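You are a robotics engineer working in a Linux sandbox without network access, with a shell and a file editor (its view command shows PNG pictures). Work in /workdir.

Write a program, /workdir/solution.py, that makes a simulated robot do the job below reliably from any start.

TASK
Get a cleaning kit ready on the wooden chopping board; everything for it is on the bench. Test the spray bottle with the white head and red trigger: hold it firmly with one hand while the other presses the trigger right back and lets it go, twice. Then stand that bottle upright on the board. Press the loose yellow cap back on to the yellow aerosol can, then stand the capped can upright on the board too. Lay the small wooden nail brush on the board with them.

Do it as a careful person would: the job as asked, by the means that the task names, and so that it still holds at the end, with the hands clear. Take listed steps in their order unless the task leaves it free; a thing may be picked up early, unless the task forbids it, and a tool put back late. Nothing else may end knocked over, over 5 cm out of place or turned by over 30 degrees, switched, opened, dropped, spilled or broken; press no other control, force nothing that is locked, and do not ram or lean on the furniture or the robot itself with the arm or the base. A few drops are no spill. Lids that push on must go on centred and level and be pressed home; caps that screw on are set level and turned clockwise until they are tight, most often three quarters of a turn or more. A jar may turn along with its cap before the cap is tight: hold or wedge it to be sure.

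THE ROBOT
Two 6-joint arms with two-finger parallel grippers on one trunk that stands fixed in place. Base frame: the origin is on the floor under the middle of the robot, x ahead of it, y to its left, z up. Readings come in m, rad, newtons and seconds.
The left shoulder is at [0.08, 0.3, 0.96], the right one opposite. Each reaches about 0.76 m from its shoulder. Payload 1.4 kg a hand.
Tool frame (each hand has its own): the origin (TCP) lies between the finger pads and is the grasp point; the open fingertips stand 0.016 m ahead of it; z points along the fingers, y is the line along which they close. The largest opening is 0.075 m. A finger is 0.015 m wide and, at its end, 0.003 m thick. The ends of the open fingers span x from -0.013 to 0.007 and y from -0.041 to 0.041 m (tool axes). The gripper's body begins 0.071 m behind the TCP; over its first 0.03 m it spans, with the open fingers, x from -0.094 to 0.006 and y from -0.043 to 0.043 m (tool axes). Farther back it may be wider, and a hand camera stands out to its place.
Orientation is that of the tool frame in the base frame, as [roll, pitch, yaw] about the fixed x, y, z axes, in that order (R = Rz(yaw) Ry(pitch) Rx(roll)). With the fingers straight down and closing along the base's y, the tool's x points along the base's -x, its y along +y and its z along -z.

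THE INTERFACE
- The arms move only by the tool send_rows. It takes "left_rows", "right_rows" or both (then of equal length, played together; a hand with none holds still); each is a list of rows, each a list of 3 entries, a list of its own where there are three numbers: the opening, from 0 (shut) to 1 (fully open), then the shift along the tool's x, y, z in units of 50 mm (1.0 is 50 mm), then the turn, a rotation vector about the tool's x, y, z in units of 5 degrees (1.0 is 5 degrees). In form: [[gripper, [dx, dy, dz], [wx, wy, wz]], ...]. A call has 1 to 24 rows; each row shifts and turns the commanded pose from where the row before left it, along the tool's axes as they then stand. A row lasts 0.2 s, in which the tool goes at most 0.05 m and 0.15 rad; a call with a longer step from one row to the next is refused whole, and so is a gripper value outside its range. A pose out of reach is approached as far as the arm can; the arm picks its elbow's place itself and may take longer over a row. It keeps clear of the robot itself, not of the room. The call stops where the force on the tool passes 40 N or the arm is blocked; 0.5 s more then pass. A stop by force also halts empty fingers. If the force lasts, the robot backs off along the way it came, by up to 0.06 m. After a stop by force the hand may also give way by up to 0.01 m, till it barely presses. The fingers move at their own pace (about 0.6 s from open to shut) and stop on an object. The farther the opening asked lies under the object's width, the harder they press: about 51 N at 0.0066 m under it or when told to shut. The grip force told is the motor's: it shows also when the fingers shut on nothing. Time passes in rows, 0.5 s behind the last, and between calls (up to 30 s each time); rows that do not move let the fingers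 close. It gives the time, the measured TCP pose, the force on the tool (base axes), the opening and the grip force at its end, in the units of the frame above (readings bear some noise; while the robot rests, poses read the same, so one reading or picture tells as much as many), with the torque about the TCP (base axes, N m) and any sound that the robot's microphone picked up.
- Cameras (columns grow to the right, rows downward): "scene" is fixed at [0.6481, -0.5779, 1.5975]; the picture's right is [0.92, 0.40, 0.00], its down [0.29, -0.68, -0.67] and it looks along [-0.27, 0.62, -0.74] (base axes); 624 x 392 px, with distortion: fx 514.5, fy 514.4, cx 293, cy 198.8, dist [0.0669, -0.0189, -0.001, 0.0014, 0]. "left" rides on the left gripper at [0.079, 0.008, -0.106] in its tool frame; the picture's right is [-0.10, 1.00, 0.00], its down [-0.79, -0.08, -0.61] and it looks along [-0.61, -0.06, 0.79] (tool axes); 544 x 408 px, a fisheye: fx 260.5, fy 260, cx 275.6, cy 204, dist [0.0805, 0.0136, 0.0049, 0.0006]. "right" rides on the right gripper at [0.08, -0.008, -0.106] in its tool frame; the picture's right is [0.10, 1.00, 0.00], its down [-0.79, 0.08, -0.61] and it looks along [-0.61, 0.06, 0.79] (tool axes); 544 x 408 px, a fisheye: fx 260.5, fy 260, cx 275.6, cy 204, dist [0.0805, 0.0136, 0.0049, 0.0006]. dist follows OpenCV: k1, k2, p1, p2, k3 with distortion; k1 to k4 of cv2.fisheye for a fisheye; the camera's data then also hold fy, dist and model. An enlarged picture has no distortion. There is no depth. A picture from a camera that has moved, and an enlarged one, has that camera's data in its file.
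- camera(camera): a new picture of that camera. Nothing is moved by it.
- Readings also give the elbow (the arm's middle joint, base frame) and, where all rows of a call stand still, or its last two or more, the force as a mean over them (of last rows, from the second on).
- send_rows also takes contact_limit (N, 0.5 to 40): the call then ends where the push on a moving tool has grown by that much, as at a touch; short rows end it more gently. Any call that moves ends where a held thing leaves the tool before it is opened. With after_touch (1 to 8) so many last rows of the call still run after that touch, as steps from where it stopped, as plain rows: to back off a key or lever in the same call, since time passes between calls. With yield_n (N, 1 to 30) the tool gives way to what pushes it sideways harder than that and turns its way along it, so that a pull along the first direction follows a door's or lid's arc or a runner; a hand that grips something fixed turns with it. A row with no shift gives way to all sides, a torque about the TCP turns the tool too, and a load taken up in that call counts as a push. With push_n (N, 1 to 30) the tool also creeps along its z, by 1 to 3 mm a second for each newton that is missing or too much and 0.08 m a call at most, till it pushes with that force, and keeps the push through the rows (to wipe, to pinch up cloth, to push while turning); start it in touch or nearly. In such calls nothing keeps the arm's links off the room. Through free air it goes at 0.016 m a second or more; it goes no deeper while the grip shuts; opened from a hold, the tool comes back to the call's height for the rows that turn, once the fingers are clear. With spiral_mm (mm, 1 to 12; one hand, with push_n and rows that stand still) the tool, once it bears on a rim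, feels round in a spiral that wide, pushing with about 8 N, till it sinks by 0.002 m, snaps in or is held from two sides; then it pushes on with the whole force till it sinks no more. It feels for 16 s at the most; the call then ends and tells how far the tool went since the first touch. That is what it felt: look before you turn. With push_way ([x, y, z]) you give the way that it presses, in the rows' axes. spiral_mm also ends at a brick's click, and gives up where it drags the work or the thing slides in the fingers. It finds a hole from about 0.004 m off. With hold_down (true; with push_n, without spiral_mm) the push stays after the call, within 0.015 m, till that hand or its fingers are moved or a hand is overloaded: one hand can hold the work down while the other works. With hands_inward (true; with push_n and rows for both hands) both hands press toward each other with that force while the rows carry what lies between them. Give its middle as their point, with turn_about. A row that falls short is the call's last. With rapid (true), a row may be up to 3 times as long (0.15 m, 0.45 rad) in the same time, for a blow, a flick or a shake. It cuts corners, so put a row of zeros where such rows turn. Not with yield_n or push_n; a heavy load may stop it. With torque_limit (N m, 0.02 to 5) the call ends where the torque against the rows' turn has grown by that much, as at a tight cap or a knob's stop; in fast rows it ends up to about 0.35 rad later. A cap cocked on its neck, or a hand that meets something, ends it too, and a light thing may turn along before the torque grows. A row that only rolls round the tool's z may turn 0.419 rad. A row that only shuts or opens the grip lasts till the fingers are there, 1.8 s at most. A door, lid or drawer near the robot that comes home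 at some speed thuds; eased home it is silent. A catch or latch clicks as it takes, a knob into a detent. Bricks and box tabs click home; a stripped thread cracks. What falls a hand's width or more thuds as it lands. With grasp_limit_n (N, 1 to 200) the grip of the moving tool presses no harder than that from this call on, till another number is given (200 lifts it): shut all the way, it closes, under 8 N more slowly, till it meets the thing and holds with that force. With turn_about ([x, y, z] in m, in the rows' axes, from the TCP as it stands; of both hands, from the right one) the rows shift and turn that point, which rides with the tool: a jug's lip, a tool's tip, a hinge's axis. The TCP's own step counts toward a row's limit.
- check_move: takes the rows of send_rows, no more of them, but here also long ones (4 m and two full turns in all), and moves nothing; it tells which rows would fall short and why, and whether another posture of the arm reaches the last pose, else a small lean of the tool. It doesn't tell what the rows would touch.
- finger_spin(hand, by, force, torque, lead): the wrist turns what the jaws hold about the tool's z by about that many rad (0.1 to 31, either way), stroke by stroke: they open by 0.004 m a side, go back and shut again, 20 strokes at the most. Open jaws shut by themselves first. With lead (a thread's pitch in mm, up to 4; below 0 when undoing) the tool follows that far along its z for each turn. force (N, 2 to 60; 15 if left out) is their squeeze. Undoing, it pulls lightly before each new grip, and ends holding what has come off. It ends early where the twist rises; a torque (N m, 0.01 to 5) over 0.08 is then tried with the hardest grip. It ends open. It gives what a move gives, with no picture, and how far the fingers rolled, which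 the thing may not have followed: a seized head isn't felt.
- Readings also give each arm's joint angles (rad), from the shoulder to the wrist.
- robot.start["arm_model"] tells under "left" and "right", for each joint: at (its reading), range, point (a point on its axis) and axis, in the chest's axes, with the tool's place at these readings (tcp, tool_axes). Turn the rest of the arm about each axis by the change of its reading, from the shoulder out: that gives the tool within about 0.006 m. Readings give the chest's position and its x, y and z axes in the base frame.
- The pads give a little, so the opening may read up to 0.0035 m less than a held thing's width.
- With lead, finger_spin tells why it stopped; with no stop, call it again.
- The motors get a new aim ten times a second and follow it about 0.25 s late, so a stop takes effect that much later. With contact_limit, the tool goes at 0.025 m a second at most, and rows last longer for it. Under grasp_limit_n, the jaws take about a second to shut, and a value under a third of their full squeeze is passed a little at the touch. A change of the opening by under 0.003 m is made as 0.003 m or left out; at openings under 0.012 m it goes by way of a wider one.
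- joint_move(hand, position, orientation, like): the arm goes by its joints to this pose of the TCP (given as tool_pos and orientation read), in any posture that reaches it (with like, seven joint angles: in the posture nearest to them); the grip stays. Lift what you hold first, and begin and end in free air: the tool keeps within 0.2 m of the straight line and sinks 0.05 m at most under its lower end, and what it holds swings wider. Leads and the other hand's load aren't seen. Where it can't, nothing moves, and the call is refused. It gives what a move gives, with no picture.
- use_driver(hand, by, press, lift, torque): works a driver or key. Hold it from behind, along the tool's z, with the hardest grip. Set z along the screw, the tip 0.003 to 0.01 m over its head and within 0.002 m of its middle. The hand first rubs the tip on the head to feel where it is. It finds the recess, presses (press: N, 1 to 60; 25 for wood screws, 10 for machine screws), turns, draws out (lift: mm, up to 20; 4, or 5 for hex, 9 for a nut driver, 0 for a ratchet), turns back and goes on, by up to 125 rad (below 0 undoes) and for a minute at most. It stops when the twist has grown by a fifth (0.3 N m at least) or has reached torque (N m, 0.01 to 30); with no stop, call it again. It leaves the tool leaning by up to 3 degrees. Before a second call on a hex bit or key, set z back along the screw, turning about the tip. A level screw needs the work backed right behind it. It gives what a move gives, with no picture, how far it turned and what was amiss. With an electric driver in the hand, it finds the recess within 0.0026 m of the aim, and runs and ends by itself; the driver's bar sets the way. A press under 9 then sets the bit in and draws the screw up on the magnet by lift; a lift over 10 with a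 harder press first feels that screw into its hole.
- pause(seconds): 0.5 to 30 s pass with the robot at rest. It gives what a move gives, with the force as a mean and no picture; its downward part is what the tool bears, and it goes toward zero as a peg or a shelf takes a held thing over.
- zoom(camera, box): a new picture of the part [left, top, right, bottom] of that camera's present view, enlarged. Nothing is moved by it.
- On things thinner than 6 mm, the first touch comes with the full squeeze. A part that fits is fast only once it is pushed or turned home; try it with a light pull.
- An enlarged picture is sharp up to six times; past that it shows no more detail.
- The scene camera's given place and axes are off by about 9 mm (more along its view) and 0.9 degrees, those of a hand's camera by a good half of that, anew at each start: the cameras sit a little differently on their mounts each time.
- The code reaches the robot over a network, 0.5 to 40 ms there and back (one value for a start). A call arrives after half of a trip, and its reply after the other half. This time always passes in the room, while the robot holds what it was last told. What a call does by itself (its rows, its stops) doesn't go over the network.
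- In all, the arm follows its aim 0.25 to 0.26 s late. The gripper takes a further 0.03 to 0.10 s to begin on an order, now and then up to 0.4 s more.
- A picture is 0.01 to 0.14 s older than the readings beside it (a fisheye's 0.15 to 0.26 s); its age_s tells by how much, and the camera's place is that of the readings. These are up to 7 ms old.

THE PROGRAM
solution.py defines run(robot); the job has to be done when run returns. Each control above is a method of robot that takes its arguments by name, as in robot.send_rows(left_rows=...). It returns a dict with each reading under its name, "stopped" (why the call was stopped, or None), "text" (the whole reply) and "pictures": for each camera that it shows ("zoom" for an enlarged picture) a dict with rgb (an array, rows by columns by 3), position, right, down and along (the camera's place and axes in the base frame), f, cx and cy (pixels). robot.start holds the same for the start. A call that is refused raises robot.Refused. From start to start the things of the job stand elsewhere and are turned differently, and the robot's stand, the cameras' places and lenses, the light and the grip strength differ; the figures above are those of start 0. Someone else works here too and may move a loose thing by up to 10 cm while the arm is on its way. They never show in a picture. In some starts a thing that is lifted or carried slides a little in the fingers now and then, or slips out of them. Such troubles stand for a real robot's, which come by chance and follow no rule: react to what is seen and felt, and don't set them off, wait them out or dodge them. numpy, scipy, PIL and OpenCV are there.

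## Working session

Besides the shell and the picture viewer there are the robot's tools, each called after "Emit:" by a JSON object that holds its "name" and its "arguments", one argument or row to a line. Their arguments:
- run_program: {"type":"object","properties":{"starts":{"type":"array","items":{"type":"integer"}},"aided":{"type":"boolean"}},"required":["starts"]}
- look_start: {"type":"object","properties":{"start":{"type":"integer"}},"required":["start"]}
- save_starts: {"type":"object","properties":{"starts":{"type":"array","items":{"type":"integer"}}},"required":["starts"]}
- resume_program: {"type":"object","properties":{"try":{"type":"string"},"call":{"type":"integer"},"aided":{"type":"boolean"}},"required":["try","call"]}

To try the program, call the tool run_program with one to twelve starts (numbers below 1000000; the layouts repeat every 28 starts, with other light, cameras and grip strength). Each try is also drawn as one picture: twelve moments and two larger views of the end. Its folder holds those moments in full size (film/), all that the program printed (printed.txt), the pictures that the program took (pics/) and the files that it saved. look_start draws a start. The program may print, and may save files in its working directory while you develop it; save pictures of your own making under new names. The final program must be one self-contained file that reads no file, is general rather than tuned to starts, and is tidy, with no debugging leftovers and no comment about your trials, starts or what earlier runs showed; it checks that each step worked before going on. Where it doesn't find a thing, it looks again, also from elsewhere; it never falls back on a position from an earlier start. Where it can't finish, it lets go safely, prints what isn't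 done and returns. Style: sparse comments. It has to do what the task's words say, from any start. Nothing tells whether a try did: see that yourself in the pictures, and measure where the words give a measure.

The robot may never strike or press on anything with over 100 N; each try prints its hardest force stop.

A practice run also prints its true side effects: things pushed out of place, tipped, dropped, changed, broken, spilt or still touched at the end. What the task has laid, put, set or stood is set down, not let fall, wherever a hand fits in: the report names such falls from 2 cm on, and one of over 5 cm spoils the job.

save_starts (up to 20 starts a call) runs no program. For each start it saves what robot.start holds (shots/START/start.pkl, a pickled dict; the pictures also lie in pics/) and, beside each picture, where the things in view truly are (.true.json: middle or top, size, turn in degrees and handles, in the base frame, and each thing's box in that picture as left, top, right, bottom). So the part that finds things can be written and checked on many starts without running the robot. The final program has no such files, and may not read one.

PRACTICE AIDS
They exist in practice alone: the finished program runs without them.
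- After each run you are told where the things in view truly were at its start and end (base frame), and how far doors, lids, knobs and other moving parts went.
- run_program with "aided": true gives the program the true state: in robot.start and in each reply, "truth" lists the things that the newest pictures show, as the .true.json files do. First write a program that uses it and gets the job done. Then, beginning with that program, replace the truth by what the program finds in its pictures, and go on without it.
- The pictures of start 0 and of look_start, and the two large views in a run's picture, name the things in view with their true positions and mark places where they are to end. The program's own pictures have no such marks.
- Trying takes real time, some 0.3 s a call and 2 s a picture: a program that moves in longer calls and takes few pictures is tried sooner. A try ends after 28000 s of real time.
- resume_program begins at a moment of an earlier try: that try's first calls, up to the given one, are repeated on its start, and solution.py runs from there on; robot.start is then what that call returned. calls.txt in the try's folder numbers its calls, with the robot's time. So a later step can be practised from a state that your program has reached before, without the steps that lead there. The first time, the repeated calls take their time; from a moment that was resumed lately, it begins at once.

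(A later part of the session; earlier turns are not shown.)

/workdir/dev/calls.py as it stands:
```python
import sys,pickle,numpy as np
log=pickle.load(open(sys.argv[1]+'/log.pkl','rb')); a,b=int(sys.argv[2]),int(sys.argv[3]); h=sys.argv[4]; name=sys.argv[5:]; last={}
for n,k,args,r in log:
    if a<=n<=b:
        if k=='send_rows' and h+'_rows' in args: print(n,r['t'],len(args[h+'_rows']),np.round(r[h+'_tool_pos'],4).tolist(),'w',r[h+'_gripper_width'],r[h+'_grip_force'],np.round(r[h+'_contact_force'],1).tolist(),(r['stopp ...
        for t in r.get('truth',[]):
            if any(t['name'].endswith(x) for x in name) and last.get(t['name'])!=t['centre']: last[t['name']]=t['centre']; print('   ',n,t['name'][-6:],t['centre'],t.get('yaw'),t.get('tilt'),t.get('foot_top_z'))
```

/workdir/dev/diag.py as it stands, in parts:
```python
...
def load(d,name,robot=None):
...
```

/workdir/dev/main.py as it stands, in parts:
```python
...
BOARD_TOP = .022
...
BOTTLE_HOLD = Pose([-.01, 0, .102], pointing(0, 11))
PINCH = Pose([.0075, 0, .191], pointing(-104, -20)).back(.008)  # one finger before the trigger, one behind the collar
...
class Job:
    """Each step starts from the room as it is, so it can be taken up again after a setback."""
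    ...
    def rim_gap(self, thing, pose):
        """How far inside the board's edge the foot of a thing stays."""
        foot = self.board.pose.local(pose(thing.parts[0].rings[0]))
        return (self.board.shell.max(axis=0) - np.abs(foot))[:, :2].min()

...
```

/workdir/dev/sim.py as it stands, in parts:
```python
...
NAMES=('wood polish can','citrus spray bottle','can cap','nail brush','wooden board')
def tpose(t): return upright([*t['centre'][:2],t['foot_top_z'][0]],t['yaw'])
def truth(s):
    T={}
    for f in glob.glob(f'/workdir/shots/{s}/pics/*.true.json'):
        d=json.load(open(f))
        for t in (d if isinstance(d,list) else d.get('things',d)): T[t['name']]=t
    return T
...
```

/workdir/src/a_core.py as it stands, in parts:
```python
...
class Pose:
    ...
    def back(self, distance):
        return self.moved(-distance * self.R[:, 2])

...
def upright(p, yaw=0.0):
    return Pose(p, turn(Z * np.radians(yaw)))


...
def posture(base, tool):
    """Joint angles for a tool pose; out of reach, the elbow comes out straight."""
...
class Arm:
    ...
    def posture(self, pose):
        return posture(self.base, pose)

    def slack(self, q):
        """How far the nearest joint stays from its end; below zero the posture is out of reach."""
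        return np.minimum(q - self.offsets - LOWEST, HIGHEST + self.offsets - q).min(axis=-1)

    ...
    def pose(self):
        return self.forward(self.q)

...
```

```bash
cd /workdir && cat dev/fake.py dev/harness.py dev/sim.py; cat runs/021_start76/out.txt | cut -c1-230 | tail -50
```

```text
# kinematic dry run of the job on the saved layouts
from sim import *
import main,io,contextlib,traceback
class Fake:
    def __init__(s,k):
        s.start=pickle.load(open(f'/workdir/shots/{k}/start.pkl','rb')); s.truth=truth(k); s.n=0; s.rows=0; s.looks=0
class FB(Body):
    def send(s,aims,rest=0,**o):
        for a,ps in aims.items():
            s.robot.rows+=len(ps)+rest+2.5
            if ps: a.command=ps[-1]
            q=a.aimed
            if a.load>=0:
                for i in range(15): q=a.aimed-a.lean(q)
                a.reading=a.aim_for(q)
            near=a.held or min(s.J.room.things[:-1],key=lambda t:t.distance(a.pose.p[None])[0])
            a.width=.075*a.opening if a.opening else near.width
            if a.held:
                a.check_hold(); s.top[a.held.name]=max([s.top.get(a.held.name,0)]+[round((a.forward(posture(a.given_base,p)-a.lean(a.q))@a.grasp).p[2]-s.J.room.bench,2) for p in ps if len(ps)>6])
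        s.heard+='click'+('snap' if a.load<-10 else '')
class FE(Eyes):
    def survey(s):
        for t,n in zip(s.room.things,NAMES): t.pose=tpose(s.body.robot.truth[n]); t.doubt=0
        b=s.room.things[1].pose; s.room.bench=b.p[2]; s.edge=b@Pose(-.158*X); s.ground=level_grid([.25,-.7],[.95,.7],b.p[2]); L=b.local(s.ground)
        s.clutter=gaussian_filter(1.*((L[...,1]<-.28)&(abs(L[...,0]+.015)<.012)),5); s.body.landmarks=1; s.b=b
        if MOVE:
            rng=np.random.default_rng(s.body.robot.k+100*MOVE); t=s.room.things[MOVE%5]
            for _ in range(200):
                a=rng.uniform(0,7); p=t.pose.moved(rng.uniform(.05,.1)*np.array([np.cos(a),np.sin(a),0]),Z*rng.normal(0,.2))
                if s.edge.local(p(t.shell) if not t.flat else p.p-[.07,0,0])[...,0].min()>0.005 and min(min(o.distance(p(t.shell)).min(),t.distance(o.pose(o.shell),p).min()) for o in s.room.things if o is not t)>.015 and b.local(p(t.shell))[:,0].max()<.13: t.pose=p; break
    def observe(s,*ts,arms=None):
        s.body.robot.looks+=1
        for t in ts: t.doubt=0
main.FRICTION=FRICTION*1e-3; main.Eyes=FE; main.Body=FB
MOVE=int(sys.argv[1])
_r=Room.route
def route(s,arm,goal,*a,**k):
    p=_r(s,arm,goal,*a,**k)
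    if p is None and len(sys.argv)>3:
        q=arm.posture(goal); print('  noway',arm.name,arm.held and arm.held.name,'from',arm.pose.p,'to',goal.p,'dip',round(np.degrees(np.arcsin(-goal.R[2,2]))),q,round(arm.slack(q),3),'\n    ',s.clearances(arm,np.array([arm.q,q])).T.round(3).tolist(),[t.pose.p[:2].round(3).tolist() for t in s.things],s.bench,file=sys.stderr)
    return p
Room.route=route
for k in eval(sys.argv[2]):
    r=Fake(k); r.k=k; J=Job(r); J.body.J=J; J.body.top={}; t=time.time(); o=io.StringIO(); res='ok'; park=None
    try:
        with contextlib.redirect_stdout(o):
            for name,step in J.steps():
                J.persist(step)
                if 'test' in name: park=J.eyes.b.local(J.can.pose.p)[:2]
    except Unfinished as e: res=f'FAIL {name}: {e} '+str([(f.name,f.lineno) for f in traceback.extract_tb(e.__traceback__)[2:-1]])
    print(k,res,[l[14:] for l in o.getvalue().split('\n') if l][:2],park,[int(1e3*J.rim_gap(t,t.pose)) for t in(J.bottle,J.can,J.brush)],[float(v) for v in J.body.top.values()],round(r.rows*.2),'s',r.looks,round(time.time()-t))
import sys,pickle,time,io,traceback,contextlib,numpy as np
np.set_printoptions(precision=4,suppress=True,linewidth=200)
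class Rec:
    def __init__(s,robot,n=0): s.r=robot; s.n=n; s.start=robot.start; s.Refused=robot.Refused; s.truth={}; s.log=[]; s.note(robot.start); s.t=0
    def note(s,r):
        for t in r.get('truth',[]): s.truth[t['name']]=t
    def __getattr__(s,n):
        if n.startswith('__'): raise AttributeError(n)
        def f(**k):
            s.n+=1; r=getattr(s.r,n)(**k); s.note(r); s.t=r.get('t',s.t)
            s.log.append((s.n,n,k,{a:b for a,b in r.items() if a!='pictures'}))
            if n not in('camera','zoom'):
                extra=[l for l in r['text'].split('\n') if not l.startswith(('t:','left_','right_','chest')) and 'allow a turn' not in l and 'stops so' not in l]
                if extra: print('   !!',s.n,extra)
            return r
        return f
def save(obj,name):
    b=getattr(obj,'body',obj) if not isinstance(obj,dict) else obj['body']
    r=b.robot; b.robot=None
    try: pickle.dump(obj,open(name,'wb'))
    finally: b.robot=r
def wrap(fn):
    def run(robot):
        r=Rec(robot); t=time.time()
        with open('out.txt','w',buffering=1) as f, contextlib.redirect_stdout(f):
            try: fn(r)
            except Exception: traceback.print_exc(file=f); print('EXC',file=sys.__stdout__)
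            print('real',round(time.time()-t))
        pickle.dump(r.log,open('log.pkl','wb'))
        print(open('out.txt').read()[-150:])
    return run
# offline planning helpers with true layouts
import sys,json,glob,pickle,time; sys.path[:0]=['/workdir/dev','/workdir/tmp']
from main import *
np.set_printoptions(precision=3,suppress=True,linewidth=200)
NAMES=('wood polish can','citrus spray bottle','can cap','nail brush','wooden board')
def tpose(t): return upright([*t['centre'][:2],t['foot_top_z'][0]],t['yaw'])
def truth(s):
    T={}
    for f in glob.glob(f'/workdir/shots/{s}/pics/*.true.json'):
        d=json.load(open(f))
        for t in (d if isinstance(d,list) else d.get('things',d)): T[t['name']]=t
    return T
def world(s):
    st=pickle.load(open(f'/workdir/shots/{s}/start.pkl','rb')); T=truth(s)
    arms=[Arm(n,st) for n in('left','right')]; things=make_things()
    for t,n in zip(things,NAMES): t.pose=tpose(T[n])
    return Room(arms,things,things[0].pose.p[2])
      search cap (0.14,) False  e[-14 6 4] tilt 0/30
  246 look_for_missing<recover: | CAP s-0.01 n107 dinf m0 e[-14 6 4] tilt 0/30  (can 0.70/271 tle 0.71/230 ush 0.00/0 ard 0.00/0)
      search cap (0.14,) False  e[-14 6 4] tilt 0/30
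      search cap (0.14,) False  e[-14 6 4] tilt 0/30
  251 look_for_missing<recover: | CAP s0.07 n131 dinf m0 e[-14 6 4] tilt 0/30  (can 0.68/235 tle 0.71/230 ush 0.00/0 ard 0.00/0)
      search cap (inf,) False  e[-14 6 4] tilt 0/30
      search cap (0.14,) False  e[-14 6 4] tilt 0/30
  256 look_for_missing<recover: | CAP s-0.02 n108 dinf m0 e[-14 6 4] tilt 0/30  (can 0.69/271 tle 0.71/230 ush 0.00/0 ard 0.00/0)
      search cap (inf,) False  e[-14 6 4] tilt 0/30
Trying again: the cap can't be found.
      search cap (0.14,) False  e[-14 6 4] tilt 0/30
  261 look_for_missing<recover: | CAP s0.02 n87 dinf m0 e[-14 6 4] tilt 0/30  (can 0.69/272 tle 0.69/270 ush 0.00/0 ard 0.31/8)
      search cap (0.14,) False  e[-14 6 4] tilt 0/30
      search cap (0.14,) False  e[-14 6 4] tilt 0/30
  266 look_for_missing<recover: | CAP s-0.00 n112 dinf m0 e[-14 6 4] tilt 0/30  (can 0.72/271 tle 0.70/232 ush 0.00/0 ard 0.00/0)
      search cap (0.14,) False  e[-14 6 4] tilt 0/30
      search cap (0.14,) False  e[-14 6 4] tilt 0/30
  271 look_for_missing<recover: | CAP s-0.08 n135 dinf m0 e[-14 6 4] tilt 0/30  (can 0.69/235 tle 0.69/230 ush 0.00/0 ard 0.00/0)
      search cap (inf,) False  e[-14 6 4] tilt 0/30
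      search cap (0.14,) False  e[-14 6 4] tilt 0/30
  276 look_for_missing<recover: | CAP s0.02 n108 dinf m0 e[-14 6 4] tilt 0/30  (can 0.72/270 tle 0.69/230 ush 0.00/0 ard 0.00/0)
      search cap (inf,) False  e[-14 6 4] tilt 0/30
Trying again: the cap can't be found.
      search cap (0.14,) False  e[-14 6 4] tilt 0/30
  281 look_for_missing<recover: | CAP s0.04 n87 dinf m0 e[-14 6 4] tilt 0/30  (can 0.69/272 tle 0.67/269 ush 0.00/0 ard 0.29/7)
      search cap (0.14,) False  e[-14 6 4] tilt 0/30
      search cap (0.14,) False  e[-14 6 4] tilt 0/30
  286 look_for_missing<recover: | CAP s-0.01 n109 dinf m0 e[-14 6 4] tilt 0/30  (can 0.69/271 tle 0.71/234 ush 0.00/0 ard 0.00/0)
      search cap (0.14,) False  e[-14 6 4] tilt 0/30
      search cap (0.14,) False  e[-14 6 4] tilt 0/30
  291 look_for_missing<recover: | CAP s-0.02 n112 dinf m0 e[-14 6 4] tilt 0/30  (can 0.68/236 tle 0.71/234 ush 0.00/0 ard 0.00/0)
      search cap (inf,) False  e[-14 6 4] tilt 0/30
      search cap (0.14,) False  e[-14 6 4] tilt 0/30
  296 look_for_missing<recover: | CAP s0.06 n105 dinf m0 e[-14 6 4] tilt 0/30  (can 0.68/267 tle 0.71/234 ush 0.00/0 ard 0.00/0)
      search cap (inf,) False  e[-14 6 4] tilt 0/30
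Trying again: the cap can't be found.
      search cap (0.14,) False  e[-14 6 4] tilt 0/30
  301 look_for_missing<recover: | CAP s0.07 n87 dinf m0 e[-14 6 4] tilt 0/30  (can 0.68/271 tle 0.70/272 ush 0.00/0 ard 0.31/8)
      search cap (0.14,) False  e[-14 6 4] tilt 0/30
      search cap (0.14,) False  e[-14 6 4] tilt 0/30
  306 look_for_missing<recover: | CAP s-0.04 n103 dinf m0 e[-14 6 4] tilt 0/30  (can 0.71/270 tle 0.70/231 ush 0.00/0 ard 0.00/0)
      search cap (0.14,) False  e[-14 6 4] tilt 0/30
      search cap (0.14,) False  e[-14 6 4] tilt 0/30
  311 look_for_missing<recover: | CAP s0.02 n111 dinf m0 e[-14 6 4] tilt 0/30  (can 0.69/237 tle 0.72/228 ush 0.00/0 ard 0.00/0)
      search cap (inf,) False  e[-14 6 4] tilt 0/30
      search cap (0.14,) False  e[-14 6 4] tilt 0/30
  316 look_for_missing<recover: | CAP s0.07 n108 dinf m0 e[-14 6 4] tilt 0/30  (can 0.68/270 tle 0.72/228 ush 0.00/0 ard 0.00/0)
      search cap (inf,) False  e[-14 6 4] tilt 0/30
GAVE UP the cap can't be found
real 757
```

```bash
cd /workdir && cat runs/021_start74/out.txt | cut -c1-220; grep -n -A14 "stand the can on" runs/021_start72/out.txt | cut -c1-220
```

```text
== find the things 0 0
      search can () True [ 0.522 -0.187  0.858] e[1 1 -2]
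      search spray bottle () True [ 0.634 -0.195  0.858] e[-1 -0 -2] y-0
      search cap () True [ 0.546 -0.273  0.858] e[-2 1 -2]
      search nail brush () True [0.607 0.315 0.857] e[0 -2 -3] y1
      search board () True [0.627 0.026 0.857] e[-1 -1 -3] y-1
  bench 0.8579 cloud 449 edge 0.159
== test the spray bottle 33 30.3
  37 go<take<make_way<test_bottle:  (can 0.59/544 tle 0.62/523 cap 0.84/83 ush 0.64/74 ard 0.80/289)
  41 take<make_way<test_bottle: | CAN s0.70 n477 d1.5 m2 e[2 2 -3]  (tle 0.62/426 cap 0.78/53 ush 0.58/60 ard 0.83/293)
  44 take<make_way<test_bottle: | CAN s0.63 n99 d2.3 m2 e[4 3 -2]  (tle 0.47/83 cap 0.72/38 ush 0.25/34 ard 0.76/141)
  50 take<make_way<test_bottle: | CAN* s0.82 n256 d2.0 m3 e[2 1 -0] tilt 1/1  (tle 0.63/349 cap 0.44/12 ush 0.45/32 ard 0.80/280)
  54 go<set_down<make_way<test_bottle: | CAN* s0.81 n259 d2.1 m1 e[1 1 -1] tilt 2/1  (tle 0.61/300 cap 0.60/84 ush 0.41/34 ard 0.82/324)
  58 set_down<make_way<test_bottle: | CAN* s0.76 n220 d2.3 m1 e[1 2 -0] tilt 0/1  (tle 0.61/559 cap 0.66/112 ush 0.00/0 ard 0.74/143)
  66 set_down<make_way<test_bottle: | CAN s0.70 n451 d1.9 m3 e[1 1 -2]  (tle 0.63/598 cap 0.71/144 ush 0.00/0 ard 0.74/170)
  70 go<take<test_bottle:  (can 0.61/221 tle 0.64/457 cap 0.64/119 ush 0.00/0 ard 0.86/234)
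  74 take<test_bottle: | SPRAY BOTTLE s0.76 n589 d1.5 m3 e[2 2 -3] y0  (can 0.57/192 cap 0.52/137 ush 0.00/0 ard 0.87/237)
  76 take<test_bottle: | SPRAY BOTTLE s0.60 n184 d1.9 m2 e[3 1 -3] y0  (can 0.00/0 cap 0.58/24 ush 0.00/0 ard 0.78/52)
  82 take<test_bottle: | SPRAY BOTTLE* s0.67 n414 d2.0 m2 e[3 1 -3] y1 tilt 1/1  (can 0.46/69 cap 0.64/61 ush 0.00/0 ard 0.86/216)
  86 test_bottle: | SPRAY BOTTLE* s0.66 n402 d1.8 m2 e[4 -0 -3] y1 tilt 0/1  (can 0.48/179 cap 0.49/84 ush 0.00/0 ard 0.83/155)
  89 go<test_bottle:  (can 0.58/175 cap 0.55/84 ush 0.00/0 ard 0.76/79)
  92 go<test_bottle:  (can 0.69/218 cap 0.68/84 ush 0.00/0 ard 0.37/9)
  94 test_bottle: | SPRAY BOTTLE* s0.67 n218 d2.2 m2 e[2 -2 -1] y1 tilt 1/1  (can 0.56/131 cap 0.00/0 ush 0.00/0 ard 0.00/0)
   !! 100 ['heard: click']
   !! 102 ['heard: click']
== stand the bottle on the board 106 116.7
  110 put_on_board: | BOARD s0.92 n183 d2.4 m2 e[1 -0 -3] y-0  (can 0.54/177 cap 0.56/84 ush 0.80/74)
  114 set_down<put_on_board: | SPRAY BOTTLE* s0.61 n449 d1.9 m3 e[4 1 -3] y0 tilt 1/1  (can 0.56/164 cap 0.63/84 ush 0.80/75 ard 0.86/185)
  122 set_down<put_on_board: | SPRAY BOTTLE s0.72 n604 d1.5 m1 e[4 0 -2] y0  (can 0.52/149 cap 0.56/66 ush 0.83/76 ard 0.84/178)
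== press the cap on to the can 122 133.3
  126 go<take<seat_cap<cap_can:  (can 0.44/64 tle 0.66/404 cap 0.58/113 ush 0.58/28 ard 0.85/318)
  131 take<seat_cap<cap_can: | CAP s0.91 n167 d2.1 m1 e[-2 1 -2]  (can 0.66/326 tle 0.67/619 ush 0.00/0 ard 0.88/266)
  135 take<seat_cap<cap_can: | CAP s0.82 n58 d2.5 m1 e[-1 1 -2]  (can 0.62/123 tle 0.74/310 ush 0.00/0 ard 0.81/62)
  142 take<seat_cap<cap_can: | CAP* s0.87 n68 d2.2 m2 e[-1 1 -2]  (can 0.67/185 tle 0.70/614 ush 0.00/0 ard 0.87/236)
  148 go<seat_cap<cap_can: | CAP* s0.87 n84 d2.2 m2 e[1 0 -2]  (can 0.61/353 tle 0.66/528 ush 0.00/0 ard 0.83/161)
  153 seat_cap<cap_can: | CAN s0.73 n407 d1.9 m1 e[-0 0 -2] | CAP* s0.90 n99 d2.3 m1 e[2 1 -2] tilt 0/1  (tle 0.66/297 ush 0.00/0 ard 0.84/134)
  159 seat_cap<cap_can: | CAN s0.74 n356 d2.1 m1 e[-0 1 -2] | CAP* s0.84 n55 d2.4 m0 e[2 1 -2]  (tle 0.66/297 ush 0.00/0 ard 0.83/136)
  164 seat_cap<cap_can: | CAN s0.84 n293 d2.2 m1 e[-0 2 -1] | CAP* s0.81 n47 d2.7 m1 e[2 2 -2] tilt 0/1  (tle 0.65/297 ush 0.00/0 ard 0.83/131)
  171 seat_cap<cap_can: | CAN s0.81 n301 d2.2 m1 e[-1 2 -1] | CAP* s0.82 n48 d2.6 m2 e[2 2 -2] tilt 0/1  (tle 0.66/297 ush 0.00/0 ard 0.83/133)
  178 seat_cap<cap_can: | CAN s0.87 n279 d2.4 m0 e[-0 2 -1] | CAP s0.92 n121 d2.5 m2 e[0 2 -1]  (tle 0.66/331 ush 0.00/0 ard 0.82/154)
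   !! 193 ['heard: snap', 'stops so far: 1', 'stopped in row 2 (right hand): the arm was blocked (hand on something outside); the commanded pose is now the measured one']
   !! 194 ['stops so far: 1']
   !! 195 ['stops so far: 1']
   !! 196 ['stops so far: 1']
== stand the can on the board 196 199.1
   !! 197 ['stops so far: 1']
   !! 198 ['stops so far: 1']
  201 take<put_on_board: | CAN s0.85 n522 d1.3 m2 e[1 1 -2]  (tle 0.66/444 ush 0.00/0 ard 0.81/145)
   !! 202 ['stops so far: 1']
   !! 203 ['stops so far: 1']
  204 take<put_on_board: | CAN s0.68 n104 d2.2 m2 e[1 2 -3] tilt 0/1  (tle 0.00/0 ush 0.00/0 ard 0.00/0)
   !! 205 ['stops so far: 1']
   !! 206 ['stops so far: 1']
   !! 207 ['stops so far: 1']
  210 take<put_on_board: | CAN* s0.74 n227 d2.2 m1 e[1 2 -1] tilt 3/4  (tle 0.65/297 ush 0.00/0 ard 0.82/103)
   !! 211 ['stops so far: 1']
  215 put_on_board: | BOARD s0.95 n205 d2.3 m1 e[-0 -0 -3] y-0  (tle 0.61/313 ush 0.81/74)
   !! 216 ['stops so far: 1']
  219 go<set_down<put_on_board: | CAN* s0.77 n189 d2.1 m2 e[0 1 -1] tilt 3/3  (tle 0.65/610 ush 0.80/74 ard 0.81/235)
   !! 220 ['stops so far: 1']
  223 go<set_down<put_on_board: | CAN* s0.73 n265 d1.9 m1 e[1 0 -3] tilt 2/2  (tle 0.64/573 ush 0.77/100 ard 0.78/211)
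   !! 224 ['stops so far: 1']
  227 set_down<put_on_board: | CAN* s0.83 n271 d1.8 m1 e[2 0 -3] tilt 1/1  (tle 0.61/313 ush 0.85/114 ard 0.88/200)
   !! 228 ['stops so far: 1']
   !! 229 ['stops so far: 1']
   !! 230 ['stops so far: 1']
   !! 231 ['stops so far: 1']
   !! 232 ['stops so far: 1']
  235 set_down<put_on_board: | CAN s0.78 n470 d1.6 m2 e[4 -0 -3]  (tle 0.62/313 ush 0.75/142 ard 0.82/220)
== lay the nail brush on the board 235 230.6
   !! 236 ['stops so far: 1']
   !! 237 ['stops so far: 1']
  239 go<take<put_on_board:  (can 0.73/409 tle 0.67/306 ush 0.82/148 ard 0.84/324)
   !! 240 ['stops so far: 1']
  242 go<take<put_on_board:  (can 0.71/464 tle 0.56/88 ush 0.71/148 ard 0.83/324)
   !! 243 ['stops so far: 1']
      search nail brush (0.14,) True [-0.021 -0.052  0.001] e[13 20 -2] y1
  247 take<put_on_board: | NAIL BRUSH s0.04 n147 d6.2 m56 e[13 20 -2] y1  (can 0.74/531 tle 0.72/71 ard 0.81/298)
Trying again: the nail brush has moved.
   !! 248 ['stops so far: 1']
   !! 249 ['stops so far: 1']
  253 look_for_missing<recover: | NAIL BRUSH s0.79 n145 d2.5 m19 e[6 3 -3] y-0  (can 0.71/542 tle 0.62/252 ard 0.85/321)
   !! 254 ['stops so far: 1']
   !! 255 ['stops so far: 1']
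  257 go<take<put_on_board:  (can 0.74/437 tle 0.61/135 ush 0.70/148 ard 0.84/326)
   !! 258 ['stops so far: 1']
  262 take<put_on_board: | NAIL BRUSH s0.68 n140 d2.1 m6 e[1 -1 -3] y0  (can 0.70/373 tle 0.60/89 ard 0.83/310)
   !! 263 ['stops so far: 1']
   !! 264 ['stops so far: 1']
  266 take<put_on_board: | NAIL BRUSH s0.57 n23 d2.7 m1 e[2 -1 -2] y0  (can 0.80/143 tle 0.52/35 ard 0.70/98)
   !! 267 ['stops so far: 1']
   !! 268 ['stops so far: 1']
   !! 269 ['stops so far: 1']
  273 take<put_on_board: | NAIL BRUSH* s0.73 n74 d2.3 m2 e[1 -1 -1] y-1 tilt 1/1  (can 0.75/466 tle 0.69/42 ard 0.76/272)
   !! 274 ['stops so far: 1']
  278 put_on_board: | BOARD s0.78 n282 d2.2 m1 e[-1 -0 -3] y-1  (can 0.72/499 tle 0.69/42)
   !! 279 ['stops so far: 1']
  283 set_down<put_on_board: | NAIL BRUSH* s0.71 n62 d2.5 m1 e[1 -2 -2] y0 tilt 0/1  (can 0.69/392 tle 0.75/55 ard 0.57/217)
   !! 284 ['stops so far: 1']
   !! 285 ['stops so far: 1']
   !! 286 ['stops so far: 1']
   !! 287 ['stops so far: 1']
   !! 288 ['stops so far: 1']
   !! 289 ['stops so far: 1']
  293 set_down<put_on_board: | NAIL BRUSH s0.78 n134 d2.1 m2 e[1 -1 -2] y0  (can 0.73/482 tle 0.53/117 ard 0.71/277)
== check the kit with the hands clear 293 275.7
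   !! 294 ['stops so far: 1']
   !! 295 ['stops so far: 1']
  299 check_kit: | BOARD s0.93 n313 d2.1 m1 e[-1 0 -3] y-0  (can 0.61/581 tle 0.60/304 ush 0.49/148)
DONE 299 280.4
real 818
44:== stand the can on the board 188 187.4
45-  193 take<put_on_board: | CAN s0.88 n470 d1.7 m2 e[2 1 0]  (tle 0.68/270 ush 0.00/0 ard 0.63/32)
46-  195 take<put_on_board: | CAN s0.69 n114 d1.6 m2 e[2 1 0] tilt 0/1  (tle 0.00/0 ush 0.00/0 ard 0.00/0)
47-  201 take<put_on_board: | CAN* s0.16 n179 dinf m0 e[17 -3 53] tilt 5/1  (tle 0.68/270 ush 0.00/0 ard 0.64/32)
48-Trying again: the can isn't seen well.
49-  205 look_for_missing<recover: | CAN* s0.14 n178 dinf m0 e[16 -4 53] tilt 5/1  (tle 0.65/256 ush 0.00/0 ard 0.46/15)
50-  209 look_for_missing<recover: | CAN* s0.14 n173 dinf m0 e[17 -4 53] tilt 5/1  (tle 0.61/231 ush 0.00/0 ard 0.00/0)
51-  212 look_for_missing<recover: | CAN* s0.43 n220 d2.2 m25 e[3 1 33] tilt 1/1  (tle 0.61/227 ush 0.00/0 ard 0.00/0)
52-  216 put_on_board: | BOARD s0.90 n172 d2.4 m1 e[1 -0 0] y-1  (tle 0.64/304 ush 0.82/74)
53-  220 go<set_down<put_on_board: | CAN* s0.82 n217 d1.9 m32 e[2 3 1]  (tle 0.62/558 ush 0.82/74 ard 0.85/208)
54-Trying again: the can has moved.
55-  230 take<put_on_board: | CAN s0.86 n483 d1.5 m2 e[2 2 0]  (tle 0.69/596 ush 0.00/0 ard 0.84/115)
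56-  234 take<put_on_board: | CAN s0.68 n109 d1.7 m2 e[2 2 -1] tilt 0/1  (tle 0.56/261 ush 0.00/0 ard 0.43/40)
57-  240 take<put_on_board: | CAN* s0.71 n255 d2.0 m2 e[0 1 0] tilt 2/2  (tle 0.65/538 ush 0.00/0 ard 0.76/88)
58-  245 put_on_board: | BOARD s0.87 n218 d2.0 m0 e[1 -0 -0] y-1  (tle 0.62/563 ush 0.82/74)
```

```bash
cd /workdir && dev/py dev/calls.py runs/021_start74 183 197 right can cap | cut -c1-170; grep -n "stopped" runs/021_start79/out.txt | cut -c1-100; cat > tmp/t1.py <<'E'
from sim import *
def world(s):
    st=pickle.load(open(f'/workdir/shots/{s}/start.pkl','rb')); T=truth(s)
    class R: start=st
    J=Job(R)
    for t,n in zip(J.room.things,NAMES): t.pose=tpose(T[n])
    J.room.bench=J.bottle.pose.p[2]; return J
for s in range(0,28):
    J=world(s); out=[]
    for so,h in ((.075,.025),(.05,.025),(.05,.035)):
        tools=[(J.right,BOTTLE_HOLD),(J.left,PINCH),(J.left,PINCH.back(so))]
        best=(-9,)
        for x,y,yaw in product(np.arange(.44,.72,.02),np.arange(-.2,.2,.02),range(30,81,10)):
            p=upright([x,y,J.room.bench+BOARD_TOP+h],yaw)
            if J.rim_gap(J.bottle,p)<.005: continue
            best=max(best,(round(float(min(a.slack(a.posture(p@t)) for a,t in tools)),2),round(float(x),2),round(float(y),2),yaw))
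        out.append(best)
    print(s,round(J.room.bench,3),J.board.pose.p[:2],out)
E
dev/py tmp/t1.py
```

```text
183 184.5 3 [0.5214, -0.3991, 1.1235] w 0.0 36.3 [-1.3, 0.5, 1.5] 
    183 sh can [0.532, -0.4, 0.969] 3.0 0 [0.86, 1.079]
    183 an cap [0.53, -0.401, 1.083] -106.0 0 [1.063, 1.103]
184 185.4 2 [0.5212, -0.3991, 1.1225] w 0.0 36.5 [-6.4, 1.7, -2.4] 
    184 an cap [0.529, -0.401, 1.083] -106.0 0 [1.063, 1.103]
185 186.3 2 [0.5211, -0.3983, 1.1215] w 0.0 36.9 [-1.6, -0.3, 5.9] 
186 187.3 2 [0.5203, -0.3993, 1.1197] w 0.0 37.0 [-1.5, 0.5, 7.6] 
    186 an cap [0.53, -0.401, 1.083] -106.0 0 [1.063, 1.103]
187 188.2 2 [0.5198, -0.3999, 1.1188] w 0.0 36.5 [1.2, 0.7, 12.5] 
188 189.3 2 [0.5198, -0.3986, 1.1178] w 0.0 36.0 [-3.2, 0.7, 11.7] 
189 190.2 2 [0.5193, -0.3991, 1.1155] w 0.0 36.3 [-2.8, 1.2, 14.8] 
190 191.2 2 [0.5192, -0.3994, 1.1129] w 0.0 36.3 [0.7, 0.5, 20.9] 
191 192.1 2 [0.5202, -0.3997, 1.1087] w 0.0 36.5 [2.6, -0.8, 22.0] 
192 193.0 2 [0.52, -0.4, 1.1077] w 0.0 36.6 [-1.9, 1.1, 19.8] 
193 194.5 2 [0.5311, -0.4007, 1.1258] w 0.0 36.3 [-1.1, 0.7, 2.1] stopped in row 2 (right hand): heard: snap
194 196.2 6 [0.5232, -0.4002, 1.1236] w 0.0 36.3 [4.6, -1.0, 3.7] 
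195 197.3 3 [0.5119, -0.3968, 1.1267] w 0.0 36.0 [-5.7, 1.3, -5.3] 
196 199.1 4 [0.5115, -0.3975, 1.1274] w 0.0749 0.1 [-4.1, 0.9, -3.4] 
44:   !! 203 ['stops so far: 1', 'stopped in row 2 (right hand): the arm was blocked (hand on someth
0 0.858 [ 0.585 -0.003] [(0.32, 0.68, -0.02, 60), (0.42, 0.66, -0.06, 40), (0.44, 0.66, -0.06, 60)]
1 0.863 [0.539 0.155] [(0.11, 0.58, 0.08, 80), (0.17, 0.58, 0.1, 80), (0.22, 0.58, 0.08, 80)]
2 0.861 [0.548 0.091] [(0.2, 0.64, 0.04, 70), (0.27, 0.64, 0.04, 70), (0.31, 0.64, 0.04, 70)]
3 0.851 [0.555 0.078] [(0.13, 0.6, -0.0, 80), (0.2, 0.6, -0.0, 80), (0.24, 0.6, -0.0, 80)]
4 0.858 [0.551 0.115] [(0.13, 0.6, 0.04, 80), (0.2, 0.6, 0.04, 80), (0.24, 0.6, 0.04, 80)]
5 0.851 [0.515 0.14 ] [(0.05, 0.46, 0.12, 80), (0.09, 0.56, 0.1, 80), (0.16, 0.46, 0.14, 80)]
6 0.858 [0.579 0.144] [(0.12, 0.6, 0.06, 80), (0.19, 0.6, 0.06, 80), (0.23, 0.6, 0.06, 80)]
7 0.852 [0.606 0.071] [(0.24, 0.66, -0.0, 70), (0.31, 0.66, -0.0, 70), (0.31, 0.64, -0.0, 70)]
8 0.864 [0.57  0.134] [(0.17, 0.62, 0.06, 80), (0.23, 0.62, 0.06, 70), (0.27, 0.62, 0.06, 70)]
9 0.853 [0.524 0.069] [(0.11, 0.58, -0.0, 80), (0.18, 0.58, -0.0, 80), (0.22, 0.58, -0.0, 80)]
10 0.851 [0.545 0.025] [(0.16, 0.6, -0.04, 80), (0.24, 0.6, -0.04, 80), (0.27, 0.6, -0.04, 80)]
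11 0.856 [0.537 0.049] [(0.17, 0.6, -0.02, 70), (0.24, 0.6, -0.02, 80), (0.28, 0.6, -0.02, 70)]
12 0.862 [0.478 0.163] [(0.12, 0.46, 0.1, 80), (0.17, 0.46, 0.14, 80), (0.21, 0.46, 0.12, 80)]
13 0.869 [0.548 0.178] [(0.13, 0.6, 0.1, 70), (0.2, 0.6, 0.1, 70), (0.24, 0.6, 0.1, 70)]
14 0.852 [0.49  0.104] [(0.05, 0.56, 0.06, 80), (0.11, 0.56, 0.06, 80), (0.17, 0.46, 0.14, 80)]
15 0.852 [0.487 0.191] [(0.03, 0.46, 0.16, 80), (0.09, 0.58, 0.16, 80), (0.15, 0.46, 0.16, 80)]
16 0.855 [0.523 0.12 ] [(0.09, 0.58, 0.04, 80), (0.16, 0.58, 0.04, 80), (0.2, 0.58, 0.04, 80)]
17 0.866 [0.559 0.177] [(0.14, 0.48, 0.14, 80), (0.16, 0.58, 0.14, 80), (0.23, 0.48, 0.16, 80)]
18 0.855 [0.628 0.027] [(0.31, 0.66, -0.06, 40), (0.41, 0.66, -0.06, 40), (0.41, 0.66, -0.06, 40)]
19 0.855 [0.544 0.17 ] [(0.08, 0.6, 0.1, 80), (0.15, 0.6, 0.1, 80), (0.2, 0.6, 0.1, 80)]
20 0.866 [0.525 0.042] [(0.17, 0.56, -0.04, 70), (0.24, 0.56, -0.04, 70), (0.28, 0.56, -0.04, 70)]
21 0.868 [0.524 0.135] [(0.15, 0.62, 0.1, 70), (0.22, 0.62, 0.1, 70), (0.26, 0.62, 0.1, 70)]
22 0.862 [0.553 0.061] [(0.19, 0.6, -0.02, 80), (0.26, 0.6, -0.02, 80), (0.3, 0.6, -0.02, 80)]
23 0.852 [0.573 0.094] [(0.15, 0.62, 0.02, 80), (0.22, 0.62, 0.02, 80), (0.26, 0.62, 0.02, 80)]
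24 0.864 [0.552 0.107] [(0.18, 0.64, 0.08, 70), (0.23, 0.64, 0.08, 60), (0.26, 0.64, 0.08, 60)]
25 0.855 [0.616 0.155] [(0.16, 0.66, 0.08, 60), (0.24, 0.66, 0.08, 60), (0.24, 0.66, 0.08, 50)]
26 0.862 [0.581 0.143] [(0.17, 0.64, 0.08, 70), (0.21, 0.62, 0.08, 70), (0.25, 0.62, 0.08, 70)]
27 0.851 [0.473 0.036] [(0.06, 0.52, -0.04, 70), (0.13, 0.52, -0.04, 70), (0.17, 0.52, -0.04, 70)]
```

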